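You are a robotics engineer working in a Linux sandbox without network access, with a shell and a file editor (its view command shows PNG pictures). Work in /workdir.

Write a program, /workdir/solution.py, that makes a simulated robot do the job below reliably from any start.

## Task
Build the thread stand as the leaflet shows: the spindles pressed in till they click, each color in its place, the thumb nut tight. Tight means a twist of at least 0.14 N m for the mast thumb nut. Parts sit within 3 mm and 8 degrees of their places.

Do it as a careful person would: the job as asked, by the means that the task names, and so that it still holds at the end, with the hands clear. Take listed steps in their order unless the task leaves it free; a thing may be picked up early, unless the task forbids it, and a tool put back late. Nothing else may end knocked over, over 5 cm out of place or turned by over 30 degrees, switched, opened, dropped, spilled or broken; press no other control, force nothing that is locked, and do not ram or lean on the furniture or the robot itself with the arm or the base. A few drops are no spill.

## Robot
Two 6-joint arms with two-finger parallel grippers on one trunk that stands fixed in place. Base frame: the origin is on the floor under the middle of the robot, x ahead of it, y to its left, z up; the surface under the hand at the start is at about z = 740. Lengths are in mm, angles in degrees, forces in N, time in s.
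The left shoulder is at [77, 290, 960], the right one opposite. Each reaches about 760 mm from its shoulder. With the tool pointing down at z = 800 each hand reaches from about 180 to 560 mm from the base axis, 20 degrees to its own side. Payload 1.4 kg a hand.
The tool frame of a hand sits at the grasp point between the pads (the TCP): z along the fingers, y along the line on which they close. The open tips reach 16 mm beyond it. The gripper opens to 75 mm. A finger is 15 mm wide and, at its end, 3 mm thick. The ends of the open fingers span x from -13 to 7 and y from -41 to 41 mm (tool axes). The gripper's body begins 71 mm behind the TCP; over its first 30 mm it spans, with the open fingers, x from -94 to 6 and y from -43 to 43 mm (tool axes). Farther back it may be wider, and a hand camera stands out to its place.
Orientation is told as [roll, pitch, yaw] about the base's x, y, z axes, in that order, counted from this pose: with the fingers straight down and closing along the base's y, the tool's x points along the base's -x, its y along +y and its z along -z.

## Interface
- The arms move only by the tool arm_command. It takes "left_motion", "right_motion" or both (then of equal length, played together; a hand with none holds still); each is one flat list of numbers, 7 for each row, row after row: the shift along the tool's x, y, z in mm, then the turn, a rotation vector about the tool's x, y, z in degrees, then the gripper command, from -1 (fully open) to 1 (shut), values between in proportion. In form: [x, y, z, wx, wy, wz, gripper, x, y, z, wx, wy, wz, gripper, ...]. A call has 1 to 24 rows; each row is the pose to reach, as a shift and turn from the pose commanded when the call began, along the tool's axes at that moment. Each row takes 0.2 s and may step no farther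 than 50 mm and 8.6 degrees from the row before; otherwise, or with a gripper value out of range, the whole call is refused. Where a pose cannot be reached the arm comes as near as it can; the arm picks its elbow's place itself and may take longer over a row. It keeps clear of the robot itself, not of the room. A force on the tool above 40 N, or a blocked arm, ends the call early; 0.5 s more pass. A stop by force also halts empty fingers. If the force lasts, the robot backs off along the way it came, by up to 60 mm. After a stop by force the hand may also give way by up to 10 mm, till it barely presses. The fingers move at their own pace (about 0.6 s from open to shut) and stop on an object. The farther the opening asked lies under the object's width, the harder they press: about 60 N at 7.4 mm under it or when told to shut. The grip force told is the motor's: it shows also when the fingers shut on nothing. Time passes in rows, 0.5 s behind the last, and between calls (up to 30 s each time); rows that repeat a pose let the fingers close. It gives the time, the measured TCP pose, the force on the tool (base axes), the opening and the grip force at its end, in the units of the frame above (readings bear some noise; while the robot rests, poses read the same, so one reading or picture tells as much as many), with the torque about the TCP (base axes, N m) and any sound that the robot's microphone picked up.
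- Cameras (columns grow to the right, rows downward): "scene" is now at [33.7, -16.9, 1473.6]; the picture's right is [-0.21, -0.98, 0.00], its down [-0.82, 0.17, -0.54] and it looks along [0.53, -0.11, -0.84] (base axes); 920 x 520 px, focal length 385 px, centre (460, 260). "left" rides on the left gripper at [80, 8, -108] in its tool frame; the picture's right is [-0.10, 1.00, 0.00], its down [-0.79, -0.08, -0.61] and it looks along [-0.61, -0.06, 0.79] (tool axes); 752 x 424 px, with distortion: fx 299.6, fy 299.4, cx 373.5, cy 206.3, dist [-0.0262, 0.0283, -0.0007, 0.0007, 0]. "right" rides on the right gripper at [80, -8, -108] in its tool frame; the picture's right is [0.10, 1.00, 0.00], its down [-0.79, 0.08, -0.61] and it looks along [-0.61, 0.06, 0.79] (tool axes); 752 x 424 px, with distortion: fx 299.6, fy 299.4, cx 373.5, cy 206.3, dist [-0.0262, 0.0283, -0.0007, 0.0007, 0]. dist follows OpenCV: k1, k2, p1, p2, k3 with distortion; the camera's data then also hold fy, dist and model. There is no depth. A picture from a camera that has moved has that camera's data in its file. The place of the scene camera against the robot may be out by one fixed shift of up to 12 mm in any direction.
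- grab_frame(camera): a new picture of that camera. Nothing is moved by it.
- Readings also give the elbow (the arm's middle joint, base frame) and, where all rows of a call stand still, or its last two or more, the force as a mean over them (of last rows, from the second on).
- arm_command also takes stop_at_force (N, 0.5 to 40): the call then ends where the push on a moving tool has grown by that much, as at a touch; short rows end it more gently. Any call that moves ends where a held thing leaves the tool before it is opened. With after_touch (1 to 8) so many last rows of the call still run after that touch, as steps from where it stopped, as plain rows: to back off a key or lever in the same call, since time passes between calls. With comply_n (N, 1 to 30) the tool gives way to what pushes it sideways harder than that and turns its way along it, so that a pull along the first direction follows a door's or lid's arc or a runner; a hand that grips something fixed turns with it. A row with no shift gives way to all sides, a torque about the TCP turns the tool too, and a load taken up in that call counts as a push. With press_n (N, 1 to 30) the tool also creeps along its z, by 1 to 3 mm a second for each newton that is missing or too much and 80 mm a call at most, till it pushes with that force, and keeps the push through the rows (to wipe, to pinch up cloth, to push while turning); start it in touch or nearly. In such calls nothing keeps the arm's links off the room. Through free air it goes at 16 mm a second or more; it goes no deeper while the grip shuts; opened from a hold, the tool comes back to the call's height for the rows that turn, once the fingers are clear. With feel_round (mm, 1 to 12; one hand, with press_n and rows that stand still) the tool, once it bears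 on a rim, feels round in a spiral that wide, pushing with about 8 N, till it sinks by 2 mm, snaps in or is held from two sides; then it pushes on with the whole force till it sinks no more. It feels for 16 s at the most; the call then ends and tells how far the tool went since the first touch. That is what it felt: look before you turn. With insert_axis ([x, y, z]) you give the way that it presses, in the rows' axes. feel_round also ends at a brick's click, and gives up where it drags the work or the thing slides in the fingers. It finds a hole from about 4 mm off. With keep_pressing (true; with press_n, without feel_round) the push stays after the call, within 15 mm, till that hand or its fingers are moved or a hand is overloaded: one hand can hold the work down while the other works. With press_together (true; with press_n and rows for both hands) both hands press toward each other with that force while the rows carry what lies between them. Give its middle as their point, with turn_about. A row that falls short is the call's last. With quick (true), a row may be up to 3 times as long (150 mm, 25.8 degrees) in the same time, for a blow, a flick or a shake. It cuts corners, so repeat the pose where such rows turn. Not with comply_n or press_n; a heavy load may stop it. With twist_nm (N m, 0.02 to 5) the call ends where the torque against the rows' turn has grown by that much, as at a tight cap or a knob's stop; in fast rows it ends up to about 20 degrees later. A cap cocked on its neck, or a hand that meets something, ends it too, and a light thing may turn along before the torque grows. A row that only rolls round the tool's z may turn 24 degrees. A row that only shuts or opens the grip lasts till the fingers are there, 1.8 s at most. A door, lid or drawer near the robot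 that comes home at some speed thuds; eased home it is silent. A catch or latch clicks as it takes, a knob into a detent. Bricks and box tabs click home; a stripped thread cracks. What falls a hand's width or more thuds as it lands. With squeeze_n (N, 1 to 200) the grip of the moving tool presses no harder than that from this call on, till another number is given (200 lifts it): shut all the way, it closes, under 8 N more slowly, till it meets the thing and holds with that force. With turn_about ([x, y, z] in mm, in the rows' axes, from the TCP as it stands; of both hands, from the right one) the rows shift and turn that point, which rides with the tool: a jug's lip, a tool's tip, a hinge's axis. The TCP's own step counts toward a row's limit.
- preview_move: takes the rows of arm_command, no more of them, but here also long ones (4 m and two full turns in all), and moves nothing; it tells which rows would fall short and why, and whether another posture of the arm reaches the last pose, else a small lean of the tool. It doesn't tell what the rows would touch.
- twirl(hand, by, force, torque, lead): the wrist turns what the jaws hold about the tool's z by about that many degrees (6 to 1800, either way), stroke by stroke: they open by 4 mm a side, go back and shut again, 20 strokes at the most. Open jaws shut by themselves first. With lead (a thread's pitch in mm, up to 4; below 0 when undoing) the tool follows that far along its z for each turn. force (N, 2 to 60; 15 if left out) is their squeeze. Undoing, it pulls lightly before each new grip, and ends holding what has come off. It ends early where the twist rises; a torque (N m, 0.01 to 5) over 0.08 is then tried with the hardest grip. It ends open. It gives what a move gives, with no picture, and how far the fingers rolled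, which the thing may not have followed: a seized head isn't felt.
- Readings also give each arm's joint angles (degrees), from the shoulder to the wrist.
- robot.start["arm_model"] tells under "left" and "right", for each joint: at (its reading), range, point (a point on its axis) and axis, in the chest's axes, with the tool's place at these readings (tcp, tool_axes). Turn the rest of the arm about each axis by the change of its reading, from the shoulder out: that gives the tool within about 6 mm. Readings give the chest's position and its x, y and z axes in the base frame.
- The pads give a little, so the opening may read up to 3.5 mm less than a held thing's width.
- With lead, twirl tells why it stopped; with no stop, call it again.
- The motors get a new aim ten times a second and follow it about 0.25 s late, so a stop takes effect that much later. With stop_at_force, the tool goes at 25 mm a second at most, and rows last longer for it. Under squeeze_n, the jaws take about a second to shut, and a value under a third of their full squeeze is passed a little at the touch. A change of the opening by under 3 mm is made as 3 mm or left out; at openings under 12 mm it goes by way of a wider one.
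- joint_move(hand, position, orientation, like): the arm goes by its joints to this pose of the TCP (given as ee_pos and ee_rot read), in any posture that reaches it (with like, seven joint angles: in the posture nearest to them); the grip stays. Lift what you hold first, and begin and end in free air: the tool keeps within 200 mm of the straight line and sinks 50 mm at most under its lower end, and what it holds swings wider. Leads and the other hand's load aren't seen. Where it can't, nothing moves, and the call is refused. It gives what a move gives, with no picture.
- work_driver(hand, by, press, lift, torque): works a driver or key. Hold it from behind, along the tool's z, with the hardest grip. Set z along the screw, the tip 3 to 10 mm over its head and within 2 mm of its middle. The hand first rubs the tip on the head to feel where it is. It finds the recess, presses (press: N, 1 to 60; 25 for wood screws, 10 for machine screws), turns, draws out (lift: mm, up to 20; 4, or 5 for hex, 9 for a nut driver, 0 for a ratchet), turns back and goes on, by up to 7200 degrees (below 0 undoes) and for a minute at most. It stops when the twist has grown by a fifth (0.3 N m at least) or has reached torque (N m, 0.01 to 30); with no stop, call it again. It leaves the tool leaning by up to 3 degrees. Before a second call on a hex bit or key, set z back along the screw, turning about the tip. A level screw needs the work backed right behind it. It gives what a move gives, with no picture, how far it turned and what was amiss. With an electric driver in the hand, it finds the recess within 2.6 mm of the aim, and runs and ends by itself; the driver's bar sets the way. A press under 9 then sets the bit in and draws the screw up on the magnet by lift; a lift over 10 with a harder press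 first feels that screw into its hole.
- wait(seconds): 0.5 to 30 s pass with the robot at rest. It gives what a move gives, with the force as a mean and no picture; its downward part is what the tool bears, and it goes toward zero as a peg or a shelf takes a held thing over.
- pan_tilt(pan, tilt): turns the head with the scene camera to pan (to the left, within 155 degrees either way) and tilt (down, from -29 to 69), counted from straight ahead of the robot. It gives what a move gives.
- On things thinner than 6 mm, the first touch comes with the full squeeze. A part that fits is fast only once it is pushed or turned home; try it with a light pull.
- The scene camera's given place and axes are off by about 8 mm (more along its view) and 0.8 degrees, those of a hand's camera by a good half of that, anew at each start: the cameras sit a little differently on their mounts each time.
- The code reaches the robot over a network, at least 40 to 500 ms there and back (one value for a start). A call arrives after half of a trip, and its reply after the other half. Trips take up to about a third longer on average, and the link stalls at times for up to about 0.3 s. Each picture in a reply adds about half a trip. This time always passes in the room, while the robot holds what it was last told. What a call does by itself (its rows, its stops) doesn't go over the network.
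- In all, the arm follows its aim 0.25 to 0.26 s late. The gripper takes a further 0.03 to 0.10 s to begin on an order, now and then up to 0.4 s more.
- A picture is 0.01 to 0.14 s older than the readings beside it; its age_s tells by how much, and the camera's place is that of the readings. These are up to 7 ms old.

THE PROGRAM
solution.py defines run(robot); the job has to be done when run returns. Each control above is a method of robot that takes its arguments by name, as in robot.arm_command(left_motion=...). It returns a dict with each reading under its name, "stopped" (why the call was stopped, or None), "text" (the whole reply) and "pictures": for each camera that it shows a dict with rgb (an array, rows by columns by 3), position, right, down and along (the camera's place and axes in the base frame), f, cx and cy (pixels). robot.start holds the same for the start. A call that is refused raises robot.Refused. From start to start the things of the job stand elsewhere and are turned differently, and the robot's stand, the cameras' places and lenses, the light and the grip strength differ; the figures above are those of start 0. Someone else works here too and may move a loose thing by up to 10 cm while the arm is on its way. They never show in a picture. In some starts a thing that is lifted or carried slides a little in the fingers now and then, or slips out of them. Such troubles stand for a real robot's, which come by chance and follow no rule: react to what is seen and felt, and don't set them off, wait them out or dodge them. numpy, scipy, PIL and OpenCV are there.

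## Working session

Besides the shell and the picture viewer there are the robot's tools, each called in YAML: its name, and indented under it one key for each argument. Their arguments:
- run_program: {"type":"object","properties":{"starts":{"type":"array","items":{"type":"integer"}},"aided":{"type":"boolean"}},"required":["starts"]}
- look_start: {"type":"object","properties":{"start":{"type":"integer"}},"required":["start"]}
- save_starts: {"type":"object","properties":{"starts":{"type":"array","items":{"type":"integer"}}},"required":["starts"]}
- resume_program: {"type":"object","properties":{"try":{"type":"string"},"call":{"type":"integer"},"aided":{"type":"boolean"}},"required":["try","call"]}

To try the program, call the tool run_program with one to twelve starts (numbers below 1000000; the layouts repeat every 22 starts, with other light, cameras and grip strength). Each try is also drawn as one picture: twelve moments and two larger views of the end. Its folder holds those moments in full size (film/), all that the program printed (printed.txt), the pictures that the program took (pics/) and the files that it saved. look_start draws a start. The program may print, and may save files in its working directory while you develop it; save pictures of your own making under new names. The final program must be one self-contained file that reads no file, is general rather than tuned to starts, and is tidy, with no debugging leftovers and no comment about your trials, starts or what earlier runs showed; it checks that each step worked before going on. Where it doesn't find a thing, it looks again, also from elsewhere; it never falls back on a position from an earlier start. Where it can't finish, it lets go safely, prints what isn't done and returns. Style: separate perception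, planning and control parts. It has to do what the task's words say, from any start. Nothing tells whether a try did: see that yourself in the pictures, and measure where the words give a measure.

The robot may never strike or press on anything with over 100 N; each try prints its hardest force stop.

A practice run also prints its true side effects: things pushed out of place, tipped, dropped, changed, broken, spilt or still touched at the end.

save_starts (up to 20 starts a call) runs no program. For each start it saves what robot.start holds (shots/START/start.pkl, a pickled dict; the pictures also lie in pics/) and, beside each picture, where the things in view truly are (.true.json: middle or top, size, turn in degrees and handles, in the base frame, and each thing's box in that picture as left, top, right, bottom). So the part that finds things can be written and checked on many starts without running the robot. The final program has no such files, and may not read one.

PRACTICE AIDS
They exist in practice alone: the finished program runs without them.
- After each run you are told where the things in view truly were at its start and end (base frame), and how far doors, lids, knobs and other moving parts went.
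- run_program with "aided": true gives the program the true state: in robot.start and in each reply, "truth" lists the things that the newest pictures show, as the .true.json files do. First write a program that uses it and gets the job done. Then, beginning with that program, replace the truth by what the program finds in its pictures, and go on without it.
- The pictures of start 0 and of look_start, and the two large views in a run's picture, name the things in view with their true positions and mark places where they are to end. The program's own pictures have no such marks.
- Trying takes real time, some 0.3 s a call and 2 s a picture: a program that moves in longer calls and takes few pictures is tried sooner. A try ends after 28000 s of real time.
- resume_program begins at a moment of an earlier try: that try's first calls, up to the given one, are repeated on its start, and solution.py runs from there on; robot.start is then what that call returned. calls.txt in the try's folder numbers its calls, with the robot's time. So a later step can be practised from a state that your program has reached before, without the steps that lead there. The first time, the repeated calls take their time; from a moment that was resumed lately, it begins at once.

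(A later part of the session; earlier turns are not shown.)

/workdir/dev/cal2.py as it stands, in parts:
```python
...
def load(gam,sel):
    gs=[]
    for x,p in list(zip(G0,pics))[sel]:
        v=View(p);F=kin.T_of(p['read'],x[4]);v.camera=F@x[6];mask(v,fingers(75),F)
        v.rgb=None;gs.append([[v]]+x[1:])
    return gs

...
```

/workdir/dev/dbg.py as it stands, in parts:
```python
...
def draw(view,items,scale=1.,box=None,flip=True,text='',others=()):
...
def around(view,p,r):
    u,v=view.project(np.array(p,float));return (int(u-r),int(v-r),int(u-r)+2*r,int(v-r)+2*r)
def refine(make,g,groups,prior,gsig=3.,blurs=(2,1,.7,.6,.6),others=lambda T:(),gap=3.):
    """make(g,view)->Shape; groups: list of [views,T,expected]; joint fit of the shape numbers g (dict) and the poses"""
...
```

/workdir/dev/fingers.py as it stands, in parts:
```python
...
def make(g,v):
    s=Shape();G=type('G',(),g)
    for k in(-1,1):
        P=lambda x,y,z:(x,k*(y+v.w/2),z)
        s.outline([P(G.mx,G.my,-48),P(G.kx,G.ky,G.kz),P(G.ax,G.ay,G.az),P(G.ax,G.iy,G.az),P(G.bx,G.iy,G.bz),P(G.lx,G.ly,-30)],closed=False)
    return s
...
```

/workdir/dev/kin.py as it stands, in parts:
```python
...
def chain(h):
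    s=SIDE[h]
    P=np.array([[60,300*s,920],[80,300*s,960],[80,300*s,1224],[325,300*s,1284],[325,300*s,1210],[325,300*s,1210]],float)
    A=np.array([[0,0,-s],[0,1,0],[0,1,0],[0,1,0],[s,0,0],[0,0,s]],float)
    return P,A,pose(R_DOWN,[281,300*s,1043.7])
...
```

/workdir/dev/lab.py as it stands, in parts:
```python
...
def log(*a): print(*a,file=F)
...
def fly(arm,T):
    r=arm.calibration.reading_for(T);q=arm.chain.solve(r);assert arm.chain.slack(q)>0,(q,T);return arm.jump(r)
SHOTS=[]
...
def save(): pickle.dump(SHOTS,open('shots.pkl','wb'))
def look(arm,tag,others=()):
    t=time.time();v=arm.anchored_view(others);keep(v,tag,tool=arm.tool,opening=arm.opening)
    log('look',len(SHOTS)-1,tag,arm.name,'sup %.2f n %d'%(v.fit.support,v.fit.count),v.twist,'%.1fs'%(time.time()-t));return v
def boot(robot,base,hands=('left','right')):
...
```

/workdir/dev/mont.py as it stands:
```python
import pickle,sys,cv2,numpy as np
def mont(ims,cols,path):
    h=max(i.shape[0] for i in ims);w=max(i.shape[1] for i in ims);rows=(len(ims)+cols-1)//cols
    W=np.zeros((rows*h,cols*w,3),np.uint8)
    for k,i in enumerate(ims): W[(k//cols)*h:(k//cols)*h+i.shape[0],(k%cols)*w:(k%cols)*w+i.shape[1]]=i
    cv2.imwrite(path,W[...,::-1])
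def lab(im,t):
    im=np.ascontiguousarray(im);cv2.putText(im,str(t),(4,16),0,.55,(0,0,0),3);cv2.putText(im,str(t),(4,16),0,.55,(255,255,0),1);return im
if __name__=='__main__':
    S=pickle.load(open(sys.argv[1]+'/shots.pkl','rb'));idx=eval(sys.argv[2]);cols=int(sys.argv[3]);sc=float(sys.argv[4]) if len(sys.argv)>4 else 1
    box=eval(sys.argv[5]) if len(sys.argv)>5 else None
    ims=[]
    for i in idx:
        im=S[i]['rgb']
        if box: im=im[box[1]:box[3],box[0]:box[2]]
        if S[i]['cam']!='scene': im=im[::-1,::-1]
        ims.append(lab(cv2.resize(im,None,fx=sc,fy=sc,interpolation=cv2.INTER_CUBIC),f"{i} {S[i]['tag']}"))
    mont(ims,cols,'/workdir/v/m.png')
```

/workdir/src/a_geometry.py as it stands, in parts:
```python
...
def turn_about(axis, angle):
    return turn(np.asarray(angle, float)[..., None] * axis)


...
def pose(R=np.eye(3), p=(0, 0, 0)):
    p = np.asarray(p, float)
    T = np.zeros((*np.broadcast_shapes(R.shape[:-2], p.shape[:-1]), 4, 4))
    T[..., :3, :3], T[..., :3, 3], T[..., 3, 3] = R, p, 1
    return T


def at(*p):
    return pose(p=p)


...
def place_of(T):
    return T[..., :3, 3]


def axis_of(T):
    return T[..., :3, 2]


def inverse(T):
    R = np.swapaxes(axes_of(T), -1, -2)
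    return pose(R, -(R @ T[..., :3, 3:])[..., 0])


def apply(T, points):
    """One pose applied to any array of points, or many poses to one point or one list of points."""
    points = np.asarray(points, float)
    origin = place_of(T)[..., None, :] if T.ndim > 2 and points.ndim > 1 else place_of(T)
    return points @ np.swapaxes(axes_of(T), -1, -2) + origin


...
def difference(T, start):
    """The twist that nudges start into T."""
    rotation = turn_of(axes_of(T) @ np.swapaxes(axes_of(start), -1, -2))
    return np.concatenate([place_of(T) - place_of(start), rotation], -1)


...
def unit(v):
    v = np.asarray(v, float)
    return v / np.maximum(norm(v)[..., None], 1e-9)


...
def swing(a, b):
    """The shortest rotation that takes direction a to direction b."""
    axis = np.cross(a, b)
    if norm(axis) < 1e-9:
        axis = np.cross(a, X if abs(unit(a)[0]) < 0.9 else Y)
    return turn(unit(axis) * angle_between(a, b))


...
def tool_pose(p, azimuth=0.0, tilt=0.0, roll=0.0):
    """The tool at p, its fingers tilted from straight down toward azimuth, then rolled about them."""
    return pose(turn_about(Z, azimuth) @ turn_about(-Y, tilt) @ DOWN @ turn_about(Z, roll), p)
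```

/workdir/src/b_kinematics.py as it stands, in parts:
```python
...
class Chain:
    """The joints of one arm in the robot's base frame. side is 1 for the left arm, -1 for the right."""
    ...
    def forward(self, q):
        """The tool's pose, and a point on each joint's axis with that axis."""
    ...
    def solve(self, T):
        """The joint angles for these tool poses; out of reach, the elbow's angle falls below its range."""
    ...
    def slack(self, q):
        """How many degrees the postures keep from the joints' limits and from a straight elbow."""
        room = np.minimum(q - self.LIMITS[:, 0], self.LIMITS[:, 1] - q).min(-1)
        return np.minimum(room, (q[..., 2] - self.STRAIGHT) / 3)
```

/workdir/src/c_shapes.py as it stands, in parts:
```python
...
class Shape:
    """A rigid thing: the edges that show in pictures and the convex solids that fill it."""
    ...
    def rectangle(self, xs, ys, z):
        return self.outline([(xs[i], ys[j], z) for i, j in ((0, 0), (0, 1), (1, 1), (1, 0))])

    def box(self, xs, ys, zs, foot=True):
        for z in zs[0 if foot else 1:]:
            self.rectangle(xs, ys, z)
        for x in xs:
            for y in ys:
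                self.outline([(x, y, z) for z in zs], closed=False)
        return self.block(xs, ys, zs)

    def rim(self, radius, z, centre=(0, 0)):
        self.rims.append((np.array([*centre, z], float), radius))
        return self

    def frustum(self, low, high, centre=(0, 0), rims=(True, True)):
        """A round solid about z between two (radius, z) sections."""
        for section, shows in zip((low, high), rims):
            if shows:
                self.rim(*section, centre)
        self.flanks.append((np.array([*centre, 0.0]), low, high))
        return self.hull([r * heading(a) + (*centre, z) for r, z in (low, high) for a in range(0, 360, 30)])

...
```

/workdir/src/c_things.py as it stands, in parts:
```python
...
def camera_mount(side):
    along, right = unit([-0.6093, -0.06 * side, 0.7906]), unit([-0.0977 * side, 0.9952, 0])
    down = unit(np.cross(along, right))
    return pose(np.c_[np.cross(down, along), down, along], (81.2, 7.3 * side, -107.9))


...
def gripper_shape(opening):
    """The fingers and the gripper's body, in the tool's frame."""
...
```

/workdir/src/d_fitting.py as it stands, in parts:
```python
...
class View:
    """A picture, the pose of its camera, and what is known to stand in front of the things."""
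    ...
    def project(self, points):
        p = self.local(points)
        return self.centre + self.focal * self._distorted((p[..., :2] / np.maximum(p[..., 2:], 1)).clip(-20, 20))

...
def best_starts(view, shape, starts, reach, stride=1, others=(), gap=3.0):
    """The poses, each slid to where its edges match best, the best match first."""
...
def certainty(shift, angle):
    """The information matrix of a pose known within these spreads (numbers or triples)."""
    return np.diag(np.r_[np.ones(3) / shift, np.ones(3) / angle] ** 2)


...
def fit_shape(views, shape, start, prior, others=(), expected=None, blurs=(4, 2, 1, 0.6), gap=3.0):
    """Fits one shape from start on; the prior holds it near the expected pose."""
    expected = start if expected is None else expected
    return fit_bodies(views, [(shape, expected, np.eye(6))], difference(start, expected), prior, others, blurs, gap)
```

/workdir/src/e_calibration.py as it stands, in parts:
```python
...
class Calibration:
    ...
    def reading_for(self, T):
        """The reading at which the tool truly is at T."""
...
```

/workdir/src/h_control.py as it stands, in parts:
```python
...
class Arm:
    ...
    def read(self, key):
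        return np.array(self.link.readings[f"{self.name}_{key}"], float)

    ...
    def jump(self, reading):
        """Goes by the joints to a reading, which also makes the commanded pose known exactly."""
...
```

```bash
cd /workdir; cut -c1-200 runs/011_start20/log.txt | sed 's/array//g; s/[a-z]* joints allow[^]]*]//' | grep -v 'stop_at' | cut -c1-150 | tail -n +9; cat > dev/st.py <<'EOF'
from dbg import *
from b_kinematics import *
c=Chain(-1);D=pickle.load(open('/workdir/runs/011_start20/stiff.pkl','rb'));Q=[];Tq=[]
for aim,rd,F,M,t in D:
    q=c.solve(rd);T,P,A=c.forward(q);tau=np.cross(A,(place_of(T)-P)/1000)@F+A@M;dq=q-c.solve(aim);Q.append(dq);Tq.append(tau)
Q=np.array(Q);Tq=np.array(Tq)
for i in range(12,24): print(D[i][4],D[i][2],Q[i],Tq[i])
k=(Q*Tq).sum(0)/(Q*Q).sum(0);print('Nm/rad',np.degrees(k),'res',(Tq-Q*k).std(0))
EOF
cd dev; python3 st.py
```

```text
look 6 cone right sup 0.63 n 552 [-0.09  1.36 -0.41  0.19 -0.27  0.16] 1.1s
look 7 cone right sup 0.70 n 715 [ 0.71 -0.99  0.43 -0.04  0.22 -0.27] 1.1s
look 8 cone right sup 0.64 n 434 [ 0.87 -1.62  0.12  0.15  0.04 -0.3 ] 0.8s
look 9 cone right sup 0.55 n 599 [ 0.54  0.6  -0.72  0.15 -0.12 -0.07] 1.1s
look 10 cone right sup 0.58 n 826 [ 0.45 -0.55  0.11  0.03 -0.18 -0.03] 1.1s
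look 11 cone right sup 0.55 n 437 [ 0.5  -0.64 -0.15  0.14  0.04  0.13] 0.8s
look 12 bobbin right sup 0.74 n 433 [ 2.55  0.1   0.24 -0.18 -0.06 -0.22] 1.0s
look 13 bobbin right sup 0.73 n 667 [-0.12  0.63 -0.71 -0.   -0.12 -0.04] 1.1s
look 14 bobbin right sup 0.67 n 790 [ 0.76 -1.01  0.35 -0.04 -0.01 -0.02] 0.9s
look 15 bobbin right sup 0.70 n 738 [-0.22 -0.39 -0.55 -0.02  0.14  0.03] 1.0s
look 16 bobbin right sup 0.68 n 703 [-0.35  0.66 -0.08  0.03  0.    0.06] 1.0s
look 17 bobbin right sup 0.67 n 808 [ 0.01 -0.95  0.08 -0.04  0.17  0.07] 1.0s
look 18 nut right sup 0.65 n 552 [-0.55 -1.34 -1.61 -0.11  0.3  -0.24] 1.2s
look 19 nut right sup 0.68 n 151 [-0.1   0.26  1.43  0.05  0.03 -0.05] 0.8s
look 20 nut right sup 0.43 n 556 [-0.76  1.13 -0.84 -0.14  0.09  0.24] 0.8s
look 21 nut right sup 0.56 n 710 [ 0.03  2.   -0.02  0.11 -0.09 -0.  ] 1.2s
look 22 nut right sup 0.55 n 567 [-0.1   1.26  0.02  0.01 -0.08  0.03] 1.2s
look 23 bar right sup 0.56 n 143 [-0.07  0.88 -0.69  0.13  0.12 -0.28] 1.1s
look 24 bar right sup 0.68 n 69 [-2.46 -1.78 -0.56 -0.07  0.14 -0.17] 0.8s
look 25 bar right sup 0.33 n 72 [ 0.58  0.85 -0.46  0.16 -0.02  0.01] 0.9s
look 26 bar right sup 0.60 n 271 [-0.62 -1.37  0.67 -0.23 -0.26  0.03] 1.1s
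look 27 bar right sup 0.77 n 72 [-1.34 -0.81 -0.78 -0.03  0.11 -0.09] 0.8s
look 28 holder left sup 0.55 n 54 [ 0.12 -0.26  0.21 -0.63  0.19 -0.18] 1.0s
look 29 holder left sup 0.61 n 152 [-3.74 -1.59  2.1   0.14 -0.34  0.11] 0.9s
look 30 holder left sup 0.46 n 88 [ 0.91 -1.27  0.19 -0.63 -0.44 -1.33] 1.1s
look 31 holder left sup 0.41 n 49 [ 1.07  3.86  2.91 -0.59 -0.39  1.17] 0.9s
look 32 holder left sup 0.59 n 246 [-0.37 -2.25  0.71 -0.24  0.23 -0.08] 0.8s
look 33 stud left sup 0.53 n 265 [ 3.86 -2.04 -2.7  -0.54  0.15 -0.17] 0.8s
look 34 stud left sup 0.73 n 89 [ 1.07 -0.1   1.07  0.41 -0.05  0.45] 0.8s
look 35 stud left sup 0.54 n 591 [-0.6   2.47  1.54  0.12 -0.35 -0.18] 0.8s
look 36 foot left sup 0.61 n 68 [-1.66  3.41  0.41 -0.13  0.19  0.48] 0.9s
look 37 foot left sup 0.64 n 301 [ 0.54 -0.27 -0.18  0.09  0.28 -0.29] 0.7s
look 38 foot left sup 0.47 n 91 [-2.48  2.9  -1.42  0.12  0.38  0.02] 0.9s
look 39 foot left sup 0.62 n 68 [ 0.86 -0.72  0.64 -0.16  0.03 -0.14] 0.8s
look 40 foot left sup 0.52 n 509 [-0.31 -1.69 -0.35 -0.18  0.24 -0.05] 0.7s
   #192 t227.4 arm_c r {} p[282.1, -122.0, 754.4] F[-0.9, -0.4, 14.1] M[-0.05, 0.05, -0.01] w0.0 g33.6
   #193 t228.2 joint r {} p[281.9, -122.1, 755.9] F[-0.4, 0.1, 0.8] M[-0.04, 0.0, -0.01] w0.0 g34.1
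   #194 t229.4 arm_c r {} p[281.9, -121.8, 755.8] F[-0.9, 0.1, 1.5] M[-0.04, 0.0, -0.02] w0.0 g34.1
   #195 t230.8 arm_c r {} p[280.1, -123.3, 833.3] F[0.0, -0.1, -0.9] M[0.04, -0.06, 0.02] w0.0 g33.9
   #225 t272.5 arm_c r {} p[563.7, -185.9, 773.4] F[-2.3, -0.4, 4.6] M[-0.02, 0.07, 0.02] w0.0 g33.7
   #226 t273.3 joint r {} p[565.1, -185.6, 775.0] F[1.1, 0.8, -1.0] M[0.01, 0.0, -0.01] w0.0 g34.4
   #227 t274.5 arm_c r {} p[565.0, -185.7, 774.7] F[-0.6, -0.1, 0.9] M[0.02, 0.0, -0.01] w0.0 g33.6
   #228 t275.9 arm_c r {} p[562.5, -186.0, 850.9] F[0.5, 0.1, -0.4] M[0.03, -0.04, 0.01] w0.0 g34.1
   #258 t317.6 arm_c r {} p[557.6, -186.5, 770.5] F[-2.6, -0.4, 6.5] M[-0.01, 0.07, 0.01] w0.0 g32.9
   #259 t318.4 joint r {} p[558.1, -188.0, 772.1] F[-3.6, 0.0, 1.0] M[-0.01, 0.01, -0.03] w0.0 g34.0
   #260 t319.6 arm_c r {} p[557.8, -186.9, 772.3] F[0.3, -1.2, 0.9] M[-0.01, 0.0, 0.01] w0.0 g34.1
   #261 t321.0 arm_c r {} p[557.0, -188.5, 847.2] F[-1.8, -0.5, -0.4] M[0.03, -0.03, -0.02] w0.0 g33.9
239.1 [ 0.11 -0.22  0.37] [-0.06 -0.47  0.2  -0.16  0.1   0.01] [-0.1  -0.21 -0.16 -0.08  0.02 -0.02]
241.8 [-1.35 -0.27  2.38] [-0.02 -1.48  0.09  0.04  0.18  0.02] [ 0.01 -0.9  -0.2   0.03 -0.01  0.01]
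244.6 [-2.59 -0.58  6.05] [-0.07 -2.77 -0.27 -0.51  0.04 -0.01] [-0.01 -2.46 -0.84 -0.13 -0.06  0.04]
247.2 [-2.35 -1.06  6.  ] [-0.58 -2.72 -0.3  -0.67  0.69 -0.51] [-0.25 -2.49 -0.9  -0.17  0.04 -0.02]
250.2 [-1.58  0.81  5.66] [ 0.52 -2.07 -0.88 -1.84 -0.88  0.43] [ 0.6  -2.58 -1.26 -0.43 -0.29  0.08]
253.0 [-2.3  -0.36  5.56] [-0.17 -2.7  -0.18 -0.79 -0.95 -0.07] [ 0.08 -2.33 -0.85 -0.14 -0.11  0.04]
256.0 [1.98 0.35 2.66] [-0.29 -1.36 -0.93 -4.85 -0.31 -0.34] [-0.04 -1.78 -1.66 -0.83  0.01 -0.04]
259.0 [-3.56 -0.49  9.07] [-0.09 -3.68 -0.69 -2.28 -0.21 -0.08] [ 0.17 -3.98 -1.6  -0.51 -0.13  0.02]
261.3 [-3.61 -1.06  9.1 ] [-0.09 -3.68 -0.69 -2.28 -0.21 -0.08] [-0.11 -3.92 -1.51 -0.44 -0.05 -0.01]
263.7 [-3.69 -0.83  9.08] [-0.09 -3.68 -0.69 -2.28 -0.21 -0.08] [ 0.   -3.88 -1.46 -0.4  -0.08  0.02]
267.1 [1.11 0.52 1.47] [-0.06 -0.48 -0.45 -3.11 -0.16 -0.04] [ 0.17 -0.98 -0.93 -0.45 -0.05 -0.03]
269.9 [ 0.45  0.27 -0.03] [-0.12  0.33  0.06 -0.71 -0.19 -0.12] [ 0.07 -0.09 -0.19 -0.12 -0.03  0.02]
Nm/rad [37.77 72.97 74.51  9.22 10.58  7.27] res [0.17 0.69 0.38 0.15 0.06 0.05]
```

```bash
cd /workdir; cat >> dev/dbg.py <<'EOF'
def load_view(s):
    C=s['camera'];v=View(dict(rgb=s['rgb'],f=s['focal'][0],fy=s['focal'][1],cx=s['centre'][0]+.5,cy=s['centre'][1]+.5,dist=s['dist'],right=C[:3,0],down=C[:3,1],along=C[:3,2],position=C[:3,3]))
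    v.blocked=np.unpackbits(s['blocked'])[:v.blocked.size].reshape(v.blocked.shape);return v
EOF
cat > dev/t.py <<'EOF'
from dbg import *
S=pickle.load(open('/workdir/runs/011_start20/shots.pkl','rb'));base=np.array([454.5,-70,751])
P={'cone':([402,-287,780],75),'bobbin':([369,-57,751],40),'nut':([578,-115,758],40),'holder':([586,283,765],55),'stud':([588,20,765],45),'foot':([588,212,765],45),'bar':([600,-270,763],60)}
ims=[]
for i in (6,9,10,12,14,16,18,20,21,28,30,32,33,34,35,37,38,40,23,25,26):
    s=S[i];v=load_view(s);p,r=P[s['tag']];p=np.array(p)-base;ims.append(draw(v,[],140/r,around(v,p,r),text=f"{i} {s['tag']}"))
mont(ims,6,'/workdir/v/m.png')
EOF
cd dev; python3 t.py
```

```text
(no output)
```

View /workdir/v/m.png

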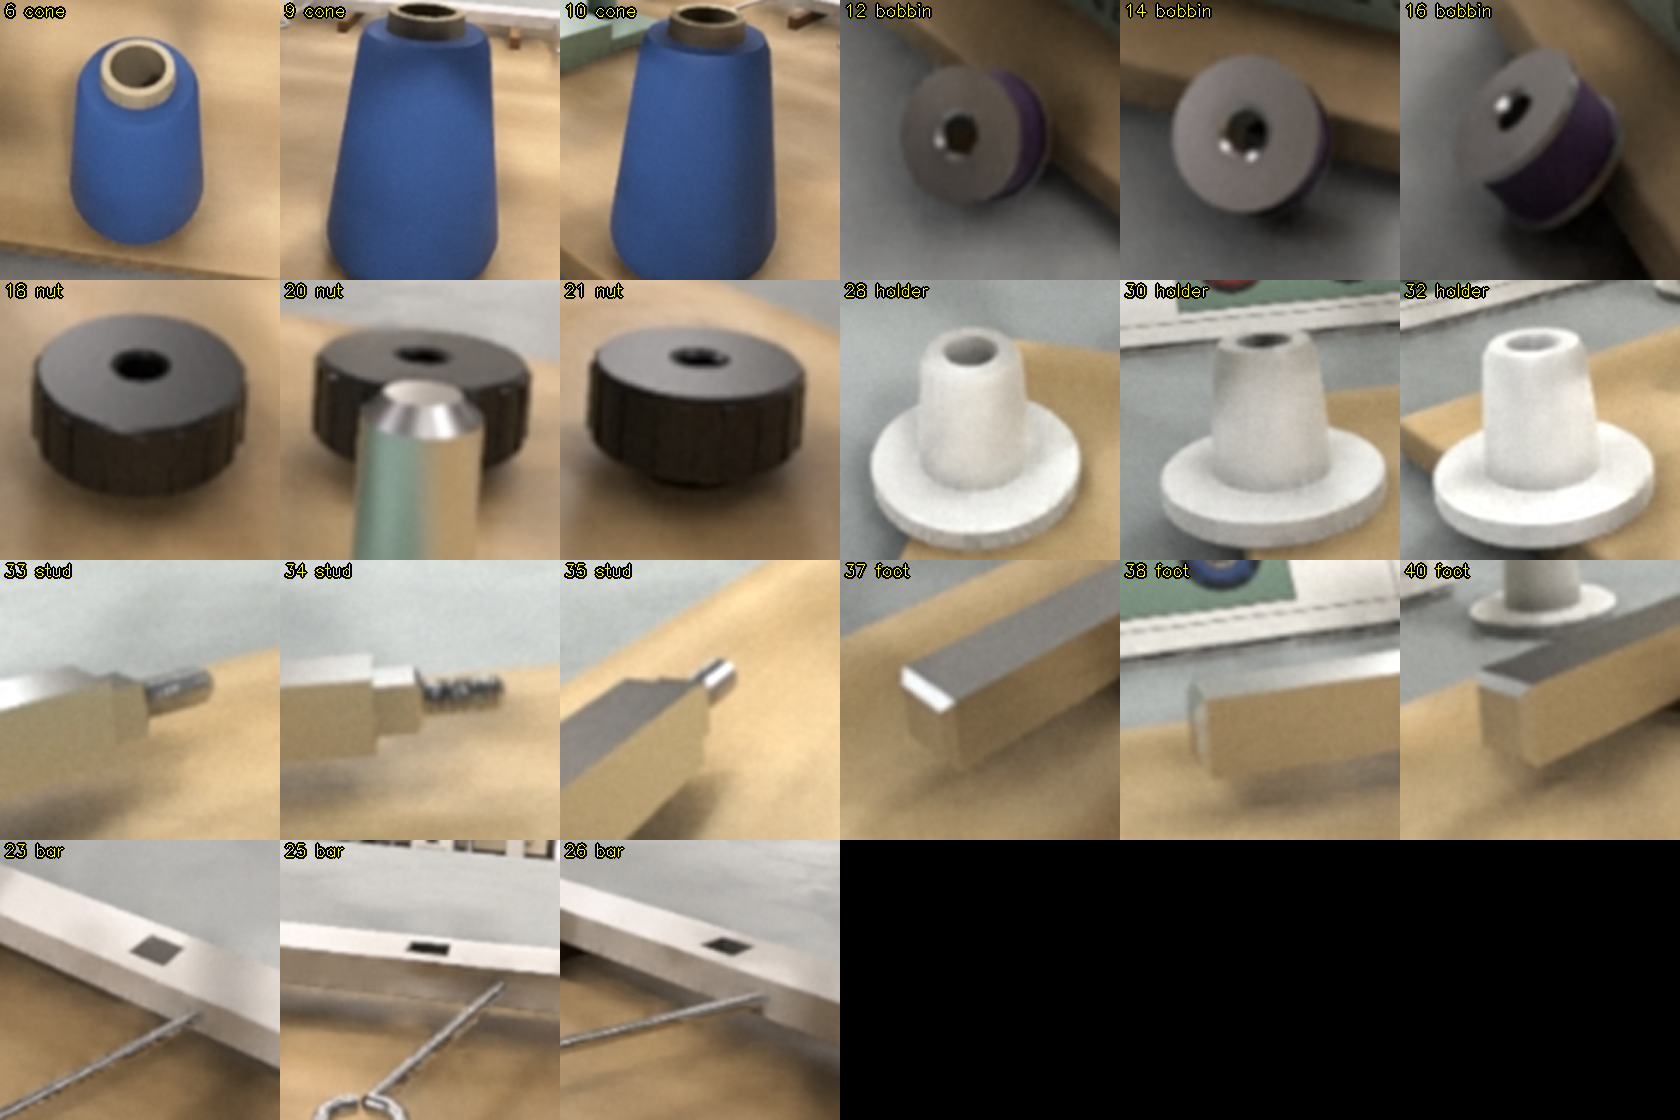

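```bash
cd /workdir; cat > dev/dims.py <<'EOF'
from dbg import *
S=pickle.load(open('/workdir/runs/011_start20/shots.pkl','rb'));base=np.array([454.5,-70,751])
def O(g): return type('G',(),g)
def cone(g,v=None):
    G=O(g);return Shape().frustum((22,G.z0),(G.r1,G.z1)).frustum((G.r1,G.z1),(G.r2,G.z2),rims=(0,1)).frustum((G.rt,G.z2),(G.rt,58)).rim(G.ri,58)
def bobbin(g,v=None):
    G=O(g);return Shape().frustum((10.25,0),(10.25,G.t)).frustum((G.r,G.t),(G.r,G.h-G.t)).frustum((10.25,G.h-G.t),(10.25,G.h)).rim(G.ri,G.h).rim(G.ri,0)
def nut(g,v=None):
    G=O(g);return Shape().frustum((G.rb,0),(G.rb,G.z0)).frustum((13.8,G.z0),(13.8,G.h)).rim(G.ri,G.h)
def holder(g,v=None):
    G=O(g);return Shape().frustum((21,0),(21,G.t)).frustum((G.r0,G.t),(G.r1,G.z1),rims=(1,0)).frustum((G.r1,G.z1),(G.r2,G.h),rims=(0,1)).rim(G.ri,G.h)
def mast(g,v=None):
    G=O(g);return Shape().box((-6,6),(-6,6),(G.z0,G.z1)).box((-G.t,G.t),(-G.t,G.t),(G.z1,G.z2)).frustum((G.r,G.z2),(G.r,211))
def bar(g,v=None):
    G=O(g);s=Shape().box((-G.w,G.w),(-88,88),(0,G.h)).rectangle((-G.q,G.q),(-G.q,G.q),G.h)
    for y0,y1 in((75,75),(G.ym,0),(-75,-75)):
        s.rim(G.re,G.zw,(G.xe,y1)).rim(G.ri,G.zw,(G.xe,y1))
    return s
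def spindle(g,v=None):
    G=O(g);return Shape().frustum((G.r,G.z0),(G.r,0)).frustum((G.rc,0),(G.rc,G.t)).frustum((G.r,G.t),(G.r,G.z1)).frustum((G.r,G.z1),(G.r2,G.z2))
ims=[]
def go(make,g,idx,T,r,p=None,S=S,prior=certainty(1.2,.7)):
    gs=[]
    for i in idx:
        v=load_view(S[i]);t=T if T.ndim==2 else T[idx.index(i)];t0=best_starts(v,make(g),[t],6)[0];gs.append([[v],t0,t])
    g=refine(make,g,gs,prior,blurs=(3,2,1.5,1,.7,.6,.6,.6),gap=2)
    print('   ',np.array([difference(x[1],x[2]) for x in gs]).mean(0))
    for x in gs[:4]: ims.append(draw(x[0][0],[(make(g),x[1])],190/r,around(x[0][0],apply(x[1],p),r)))
go(cone,dict(z0=1,r1=16,z1=50,r2=13,z2=53,rt=9,ri=7),[6,9,10,11,7,8],at(*np.array([402,-287,751])-base),85,[0,0,30])
Rb=turn_about(Z,-161)
best=max(((fit_shape([load_view(S[i]) for i in(12,14,16)],bobbin(dict(t=1,r=9.3,h=12,ri=3.8)),pose(R,np.array([369,-56.5,751])-base-R[:,2]*6),certainty(1.5,8)),) for R in [turn_about(Z,a)@turn_about(Y,44) for a in range(120,250,15)]),key=lambda f:f[0].support)[0];print(best.support,axis_of(best.T))
go(bobbin,dict(t=1,r=9.3,h=12,ri=3.8),[12,14,16,13,15,17],best.T,36,[0,0,6],prior=certainty(1.2,1.5))
go(nut,dict(rb=7,z0=5,h=15,ri=3.8),[18,19,21,22],at(*np.array([578,-115,751])-base),36,[0,0,8])
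go(holder,dict(t=4,r0=11,r1=9,z1=27,r2=8,h=29,ri=5),[28,29,30,32,31],at(*np.array([586,283,751])-base),55,[0,0,14])
go(mast,dict(z0=1.5,z1=191,z2=198,t=4.5,r=2.5),[33,34,35,36,37,38,39,40],pose(turn_about(X,90),(133.5,185+105.5,14)),45,[0,0,195])
go(bar,dict(w=9,h=8,q=4.6,ym=-12,re=6.5,ri=4,zw=4,xe=-64),[23,24,25,26,27],at(153,-200,8),110,[-25,0,0],prior=certainty(2,1))
S2=pickle.load(open('/workdir/runs/009_start20/shots.pkl','rb'))
go(spindle,dict(r=4,z0=-13,rc=8,t=3,z1=72,r2=2.5,z2=74),[4,14,6,16],np.array([at(-31.5,210,16),at(-31.5,252,16),at(-33.5,168,51),at(-35.5,211,50)]),110,[0,0,30],S2)
mont(ims,5,'/workdir/v/m.png')
EOF
cd dev; python3 dims.py
```

```text
rms 0.38 z0=0.65(0.09) r1=16.37(0.04) z1=50.87(0.06) r2=14.99(0.04) z2=52.96(0.03) rt=9.62(0.03) ri=7.27(0.03)
    [-0.17 -0.04  4.31 -0.01 -0.11  0.  ]
0.4265768397519471 [-0.67 -0.06  0.74]
rms 0.43 t=-0.07(0.04) r=10.21(0.02) h=10.16(0.08) ri=2.98(0.03)
    [-0.73  0.29  0.84  0.52 -0.89  0.43]
rms 0.51 rb=9.39(0.23) z0=3.54(0.18) h=13.71(0.17) ri=3.89(0.05)
    [-2.79 -1.47  2.99 -0.78  1.16 -0.  ]
rms 0.3 t=4.04(0.05) r0=11.26(0.03) r1=9.84(0.05) z1=26.28(0.30) r2=8.52(0.04) h=28.46(0.06) ri=5.09(0.04)
    [ 0.7  -0.8   0.04  0.18 -0.56  0.  ]
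rms 0.31 z0=0.39(0.47) z1=191.18(0.11) z2=197.91(0.10) t=4.04(0.03) r=2.90(0.03)
    [-0.57 -0.44 -0.43  0.08  0.02  0.23]
rms 0.39 w=8.86(0.05) h=7.58(0.03) q=4.36(0.04) ym=-12.00(3.00) re=5.93(0.02) ri=4.03(0.02) zw=4.79(0.15) xe=-64.26(0.06)
    [-0.3  -0.97  0.04 -0.03 -0.71  0.06]
rms 0.31 r=4.01(0.02) z0=-12.68(0.16) rc=7.97(0.04) t=4.02(0.07) z1=72.93(0.30) r2=1.21(0.17) z2=74.04(0.31)
    [ 0.07  0.33 -0.1   0.01 -0.04 -0.  ]
```

View /workdir/v/m.png

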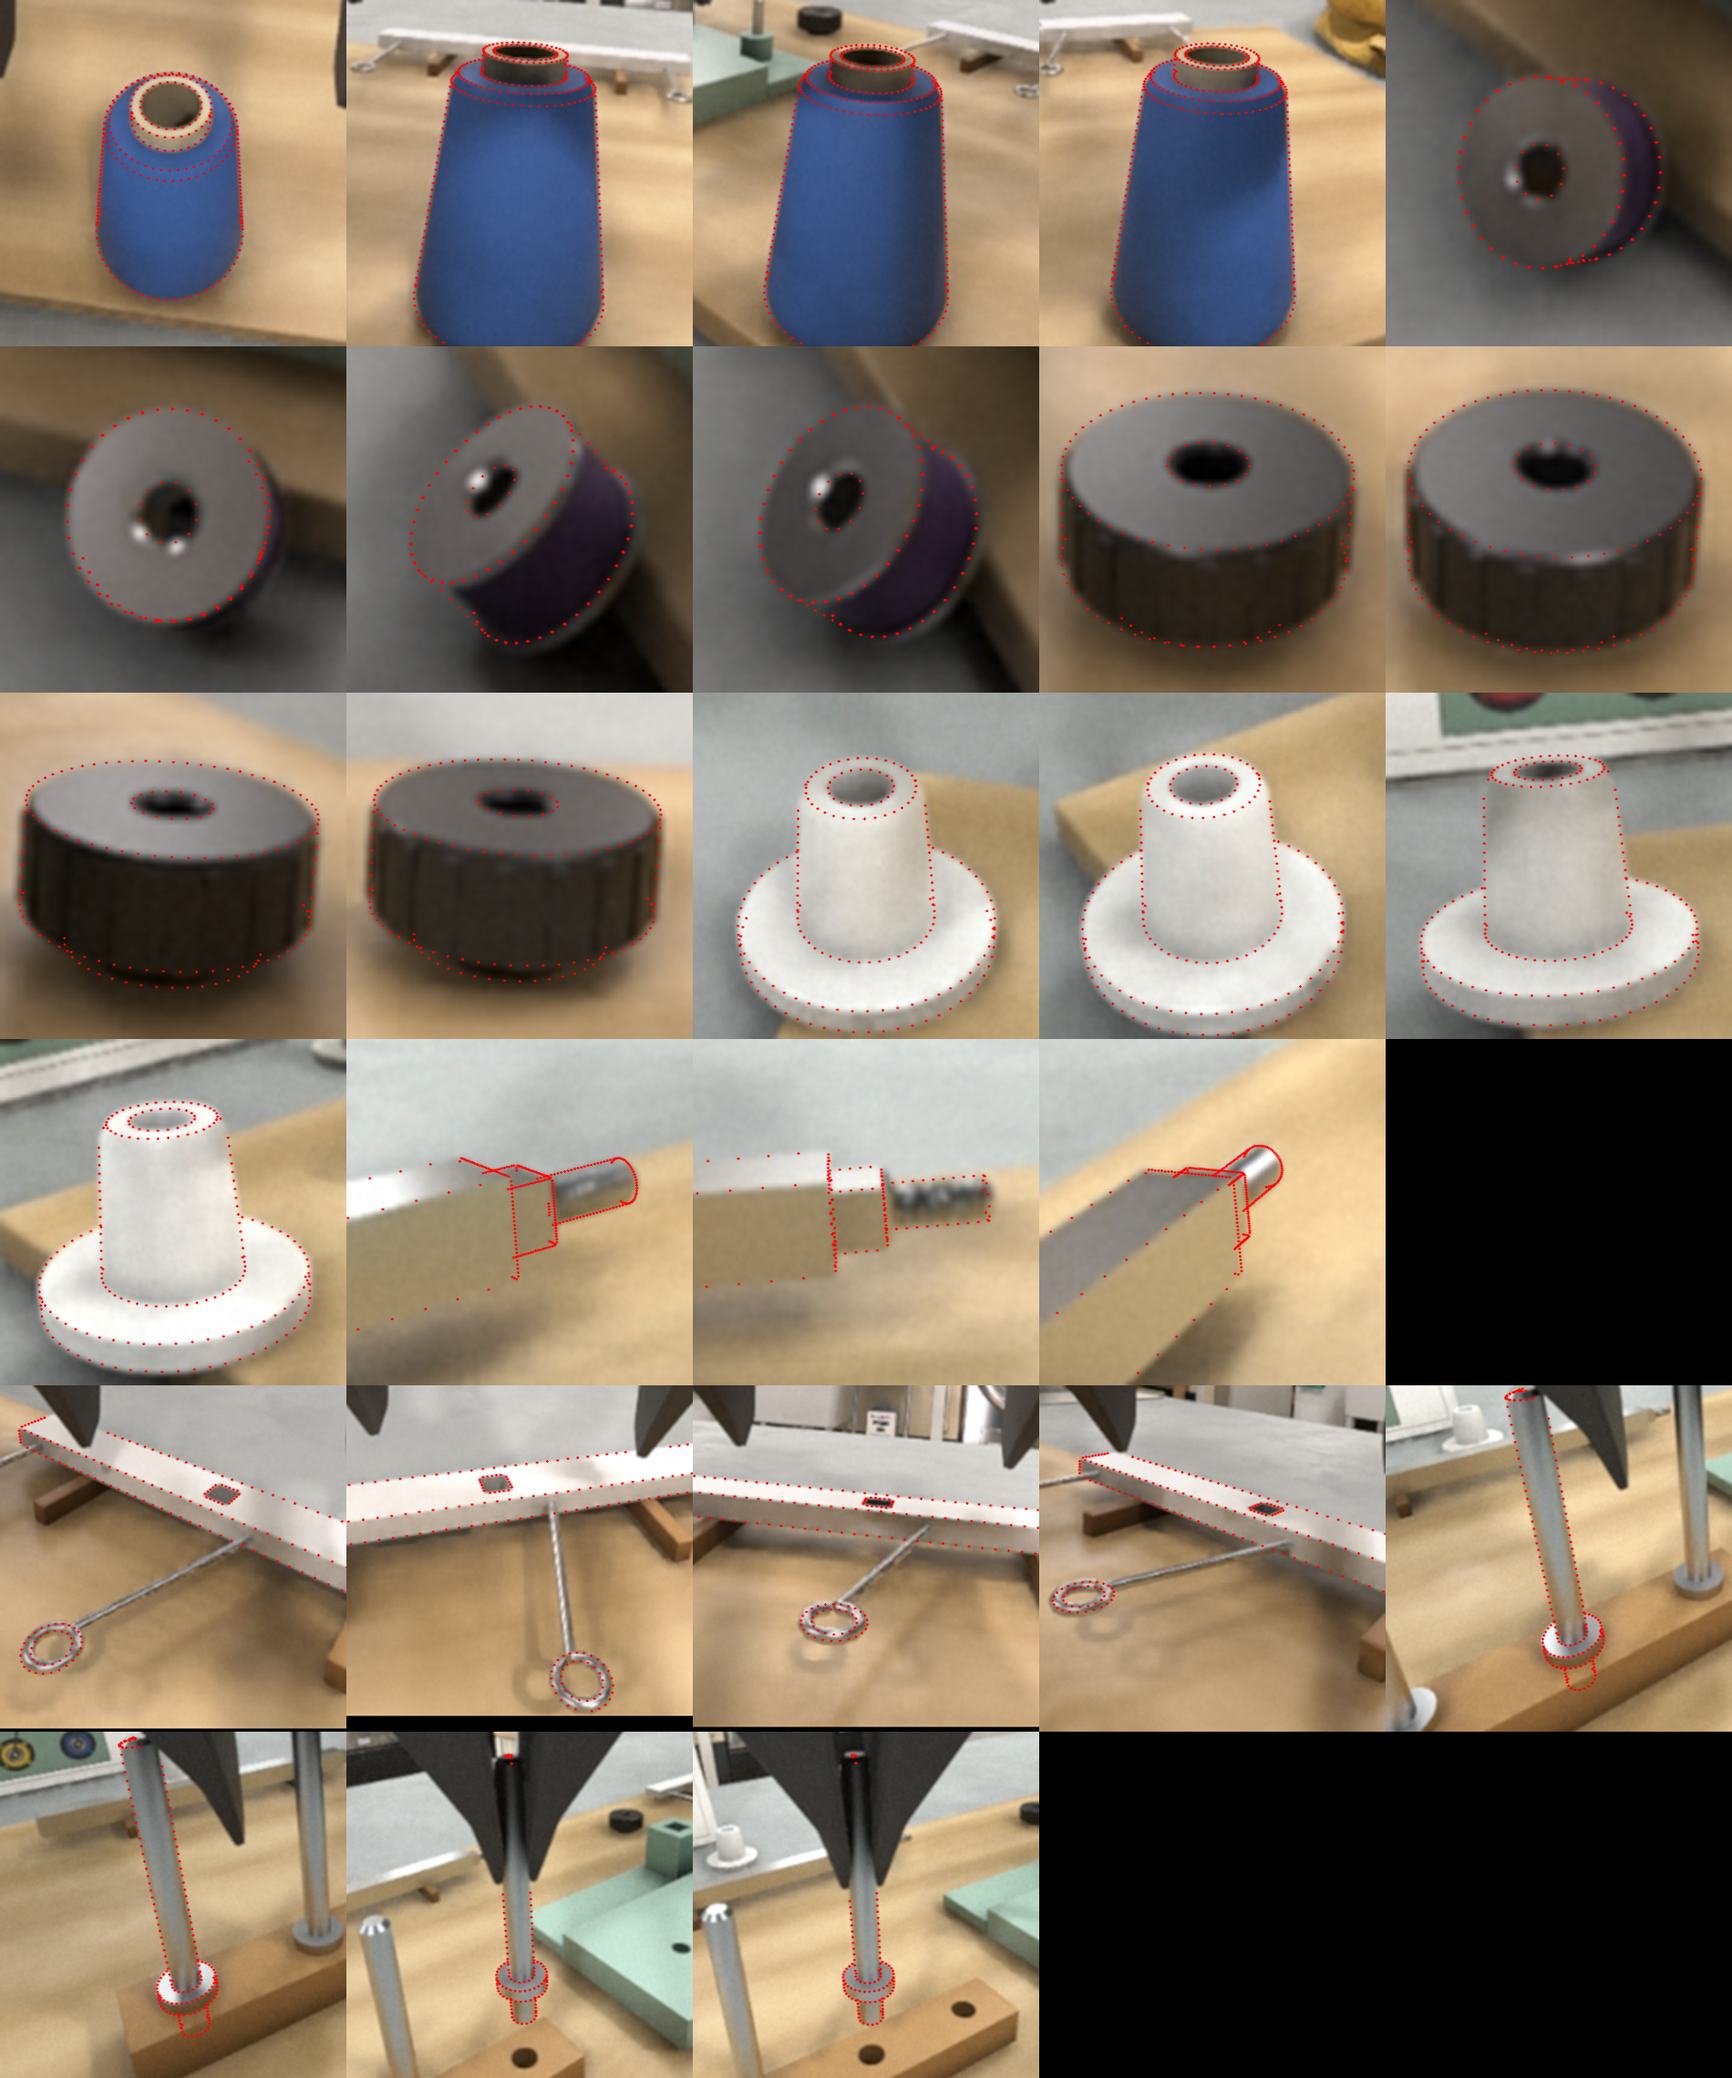

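```bash
cd /workdir/dev; python3 - <<'EOF'
s=open('dims.py').read()
s=s[:s.index('ims=[]')]+'''
ims=[]
def go(make,g,idx,T,r,p=None,S=S,prior=certainty((1,1,.1),.2)):
    gs=[[[load_view(S[i]) for i in idx],T,T]]
    g=refine(make,g,gs,prior,blurs=(3,2,1.5,1,1,1,.8,.8),gap=2)
    print('   ',np.array([difference(x[1],x[2]) for x in gs]).mean(0))
    for v in gs[0][0][:4]: ims.append(draw(v,[(make(g),gs[0][1])],150/r,around(v,apply(gs[0][1],p),r)))
def cone(g,v=None):
    G=O(g);return Shape().frustum((G.r0,G.z0),(G.r1,G.z1),rims=(1,0)).frustum((G.r1,G.z1),(G.r2,G.z2),rims=(0,1)).frustum((G.rt,G.z2),(G.rt,G.h)).rim(G.ri,G.h)
def nut(g,v=None):
    G=O(g);return Shape().frustum((7,0),(7,G.z0)).frustum((G.r,G.z0),(G.r,G.h-1),rims=(1,0)).frustum((G.r,G.h-1),(G.r2,G.h),rims=(0,1)).rim(G.ri,G.h)
def bobbin(g,v=None):
    G=O(g);return Shape().frustum((G.R,0),(G.R,1)).frustum((G.r,1),(G.r,G.h-1),rims=(0,0)).frustum((G.R,G.h-1),(G.R,G.h)).rim(G.ri,G.h)
go(cone,dict(r0=22,z0=4,r1=16.3,z1=54,r2=15,z2=56,rt=9.6,ri=7.3,h=61),[6,9,10,11,7,8],at(*np.array([402,-287,751])-base),85,[0,0,30])
go(nut,dict(r=14.2,r2=13.5,z0=5,h=15,ri=3.8),[18,19,21,22],at(*np.array([578,-115,751])-base),36,[0,0,8])
R=swing(Z,np.array([-0.67,-0.06,0.74]))
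go(bobbin,dict(R=10.25,r=9.5,h=12,ri=3.1),[12,14,16,13,15,17],pose(R,np.array([369,-56.5,751])-base-R[:,2]*6),36,[0,0,6],prior=certainty(1,3))
mont(ims,4,'/workdir/v/m.png')
import json
seen={}
for i in (0,3,13):
  for t in json.load(open(f'/workdir/shots/{i}/pics/000_scene.true.json'))['things']:
    if 'size' in t: seen.setdefault(t['name'],set()).add((tuple(t['size']),t.get('tilt')))
print(seen)
'''
open('dims2.py','w').write(s)
EOF
python3 dims2.py
```

```text
rms 0.49 r0=22.14(0.03) z0=4.34(0.12) r1=16.61(0.07) z1=53.77(0.43) r2=15.05(0.04) z2=56.98(0.11) rt=9.69(0.03) ri=7.34(0.04) h=61.96(0.10)
    [ 0.52  0.08  0.   -0.07 -0.19  0.  ]
rms 0.44 r=14.52(0.04) r2=13.60(0.05) z0=5.20(0.10) h=15.21(0.08) ri=3.93(0.06)
    [ 0.05 -0.09 -0.16 -0.06 -0.05 -0.  ]
rms 0.58 R=10.28(0.02) r=9.85(0.05) h=11.41(0.07) ri=3.07(0.05)
    [-0.16  0.03  0.48 -0.25 -0.93 -0.45]
{'cone holder': {((42.0, 42.0, 29.0), 24), ((42.0, 42.0, 29.0), 0)}, 'red thread cone': {((44.0, 44.0, 58.0), 0), ((44.0, 44.0, 58.0), 96)}, 'yellow thread cone': {((44.0, 44.0, 58.0), 0), ((44.0, 44.0, 58.0), 18)}, 'blue thread cone': {((44.0, 44.0, 58.0), 0), ((44.0, 44.0, 58.0), 97)}, 'square mast': {((12.0, 12.0, 211.0), 90)}, 'guide bar': {((176.0, 79.0, 8.0), 0)}, 'wound bobbin': {((21.0, 20.0, 12.0), 0)}, 'spindle': {((16.0, 16.0, 88.0), 0)}, 'mast thumb nut': {((28.0, 28.0, 15.0), 0)}, 'thread stand base': {((220.0, 113.0, 40.0), 0)}, 'thread stand parts board': {((720.0, 260.0, 27.0), 0)}}
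```

View /workdir/v/m.png

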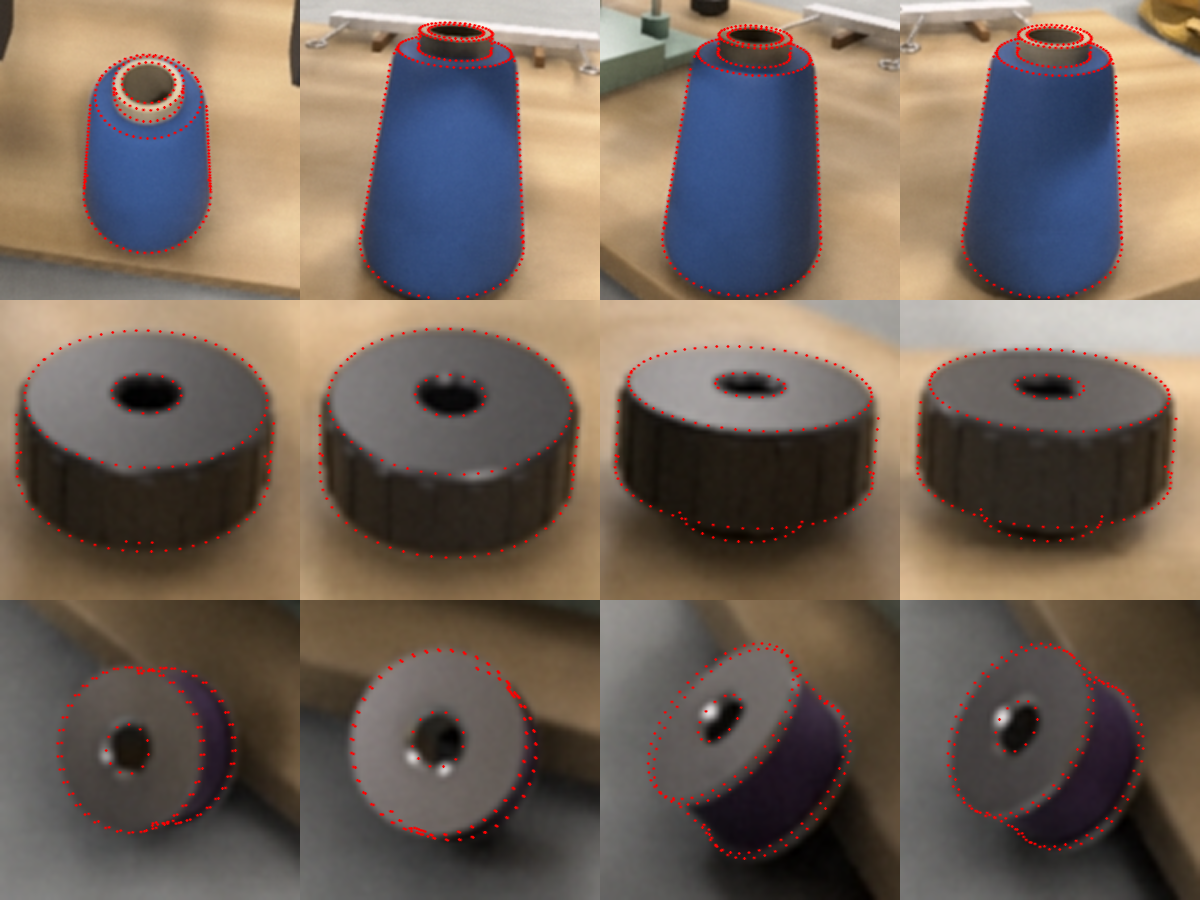

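```bash
cd /workdir; cat > solution.py <<'EOF'
import sys;sys.path.insert(0,'/workdir/dev')
from lab import *
def run(robot):
  try:
    base=np.array([454.5,-70,751]);link,L,R=boot(robot,base)
    def aim_cam(a,c,target,roll=0):
        z=unit(np.array(target,float)-c);x=unit(np.cross(Z,z));C=pose(np.c_[x,np.cross(z,x),z]@turn_about(X,-18),c);return C@inverse(a.mount)
    for TR in (tool_pose([30,-20,130],0,35),tool_pose([0,-20,130],50,30),tool_pose([-20,-20,130],20,15,-90)):
        fly(R,TR);look(R,'r');tg=apply(R.tool,[0,0,-100])
        for c in ([-120,260,260],[-170,220,300]):
            T=aim_cam(L,np.array(c,float),tg)
            if L.chain.slack(L.chain.solve(L.calibration.reading_for(T)))<0: log('no');continue
            fly(L,T);look(L,'other');SHOTS[-1]['other']=R.tool;SHOTS[-1]['joints']=apply(R.calibration.robot_base,R.chain.forward(R.posture)[1])
        L.jump(tool_pose([200,480,1000],40))
  finally: save()
EOF
cat > dev/t.py <<'EOF'
from dbg import *
from c_things import *
S=pickle.load(open('/workdir/runs/012_start20/shots.pkl','rb'));ims=[]
g=Shape()
for c in gripper_shape(75).corners[4:]: g.box(*[(c[:,i].min(),c[:,i].max()) for i in range(3)])
g.frustum((33,-160),(33,-110),(-44,0))
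cam=Shape().box((-21,21),(-21,21),(-23,2))
for s in S:
    if 'other' in s:
        v=load_view(s);v.blocked[:]=0;im=draw(v,[(g,s['other']),(cam,s['other']@camera_mount(-1))],1.25,flip=False)
        for p in s['joints'][2:5]: cv2.circle(im,tuple((v.project(p)*1.25).astype(int)),4,(0,255,0),-1)
        ims.append(im[::-1,::-1])
mont(ims,2,'/workdir/v/m.png')
EOF
```

```text
(no output)
```

run_program:
  starts: [20]

```text
start 20: the program ran to its end; ended at 39 s after 39 calls; force stops 0; side effects: none; picture: runs/012_start20/film.png
truly, at the start (base frame, mm): cone holder middle [683.0, 125.0, 754.0], turned -2.0 degrees; red thread cone middle [382.0, -398.0, 780.0], turned 149.0 degrees; cone holder middle [586.0, 283.0, 765.0], turned 175.0 degrees; yellow thread cone middle [349.0, -203.0, 769.0], turned 85.0 degrees; cone holder middle [420.0, 267.0, 765.0], turned -51.0 degrees; blue thread cone middle [402.0, -287.0, 780.0], turned 139.0 degrees; square mast middle [588.0, 115.0, 765.0], turned 43.0 degrees; guide bar middle [577.0, -270.0, 763.0], turned -90.0 degrees; wound bobbin middle [369.0, -57.0, 751.0], turned -161.0 degrees; spindle middle [423.0, 182.0, 797.0], turned -90.0 degrees; spindle middle [423.0, 140.0, 797.0], turned -90.0 degrees; spindle middle [423.0, 98.0, 797.0], turned -90.0 degrees; mast thumb nut middle [578.0, -115.0, 758.0], turned -90.0 degrees; thread stand base middle [454.0, -70.0, 771.0], turned -90.0 degrees; thread stand parts board middle [508.0, -70.0, 753.0], turned -90.0 degrees
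truly, at the end (base frame, mm): cone holder middle [683.0, 125.0, 754.0], turned -2.0 degrees; red thread cone middle [382.0, -398.0, 780.0], turned 149.0 degrees; cone holder middle [586.0, 283.0, 765.0], turned 175.0 degrees; yellow thread cone middle [349.0, -203.0, 769.0], turned 85.0 degrees; cone holder middle [420.0, 267.0, 765.0], turned -51.0 degrees; blue thread cone middle [402.0, -287.0, 780.0], turned 139.0 degrees; square mast middle [588.0, 115.0, 765.0], turned 43.0 degrees; guide bar middle [577.0, -270.0, 763.0], turned -90.0 degrees; wound bobbin middle [369.0, -57.0, 751.0], turned -161.0 degrees; spindle middle [423.0, 182.0, 797.0], turned -90.0 degrees; spindle middle [423.0, 140.0, 797.0], turned -90.0 degrees; spindle middle [423.0, 98.0, 797.0], turned -90.0 degrees; mast thumb nut middle [578.0, -115.0, 758.0], turned -90.0 degrees; thread stand base middle [454.0, -70.0, 771.0], turned -90.0 degrees; thread stand parts board middle [508.0, -70.0, 753.0], turned -90.0 degrees; jar sealer middle [315.0, 730.0, 970.0], turned 0.0 degrees
truly, parts that move: jar sealer pump slides from 0 (shut) to 40 (open) mm: -0 at the start, -0 to -0 on the way, -0 at the end; jar sealer head slides from 0 (shut) to 36 (open) mm: 0.2 at the start, 0.2 to 0.2 on the way, 0.2 at the end
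```

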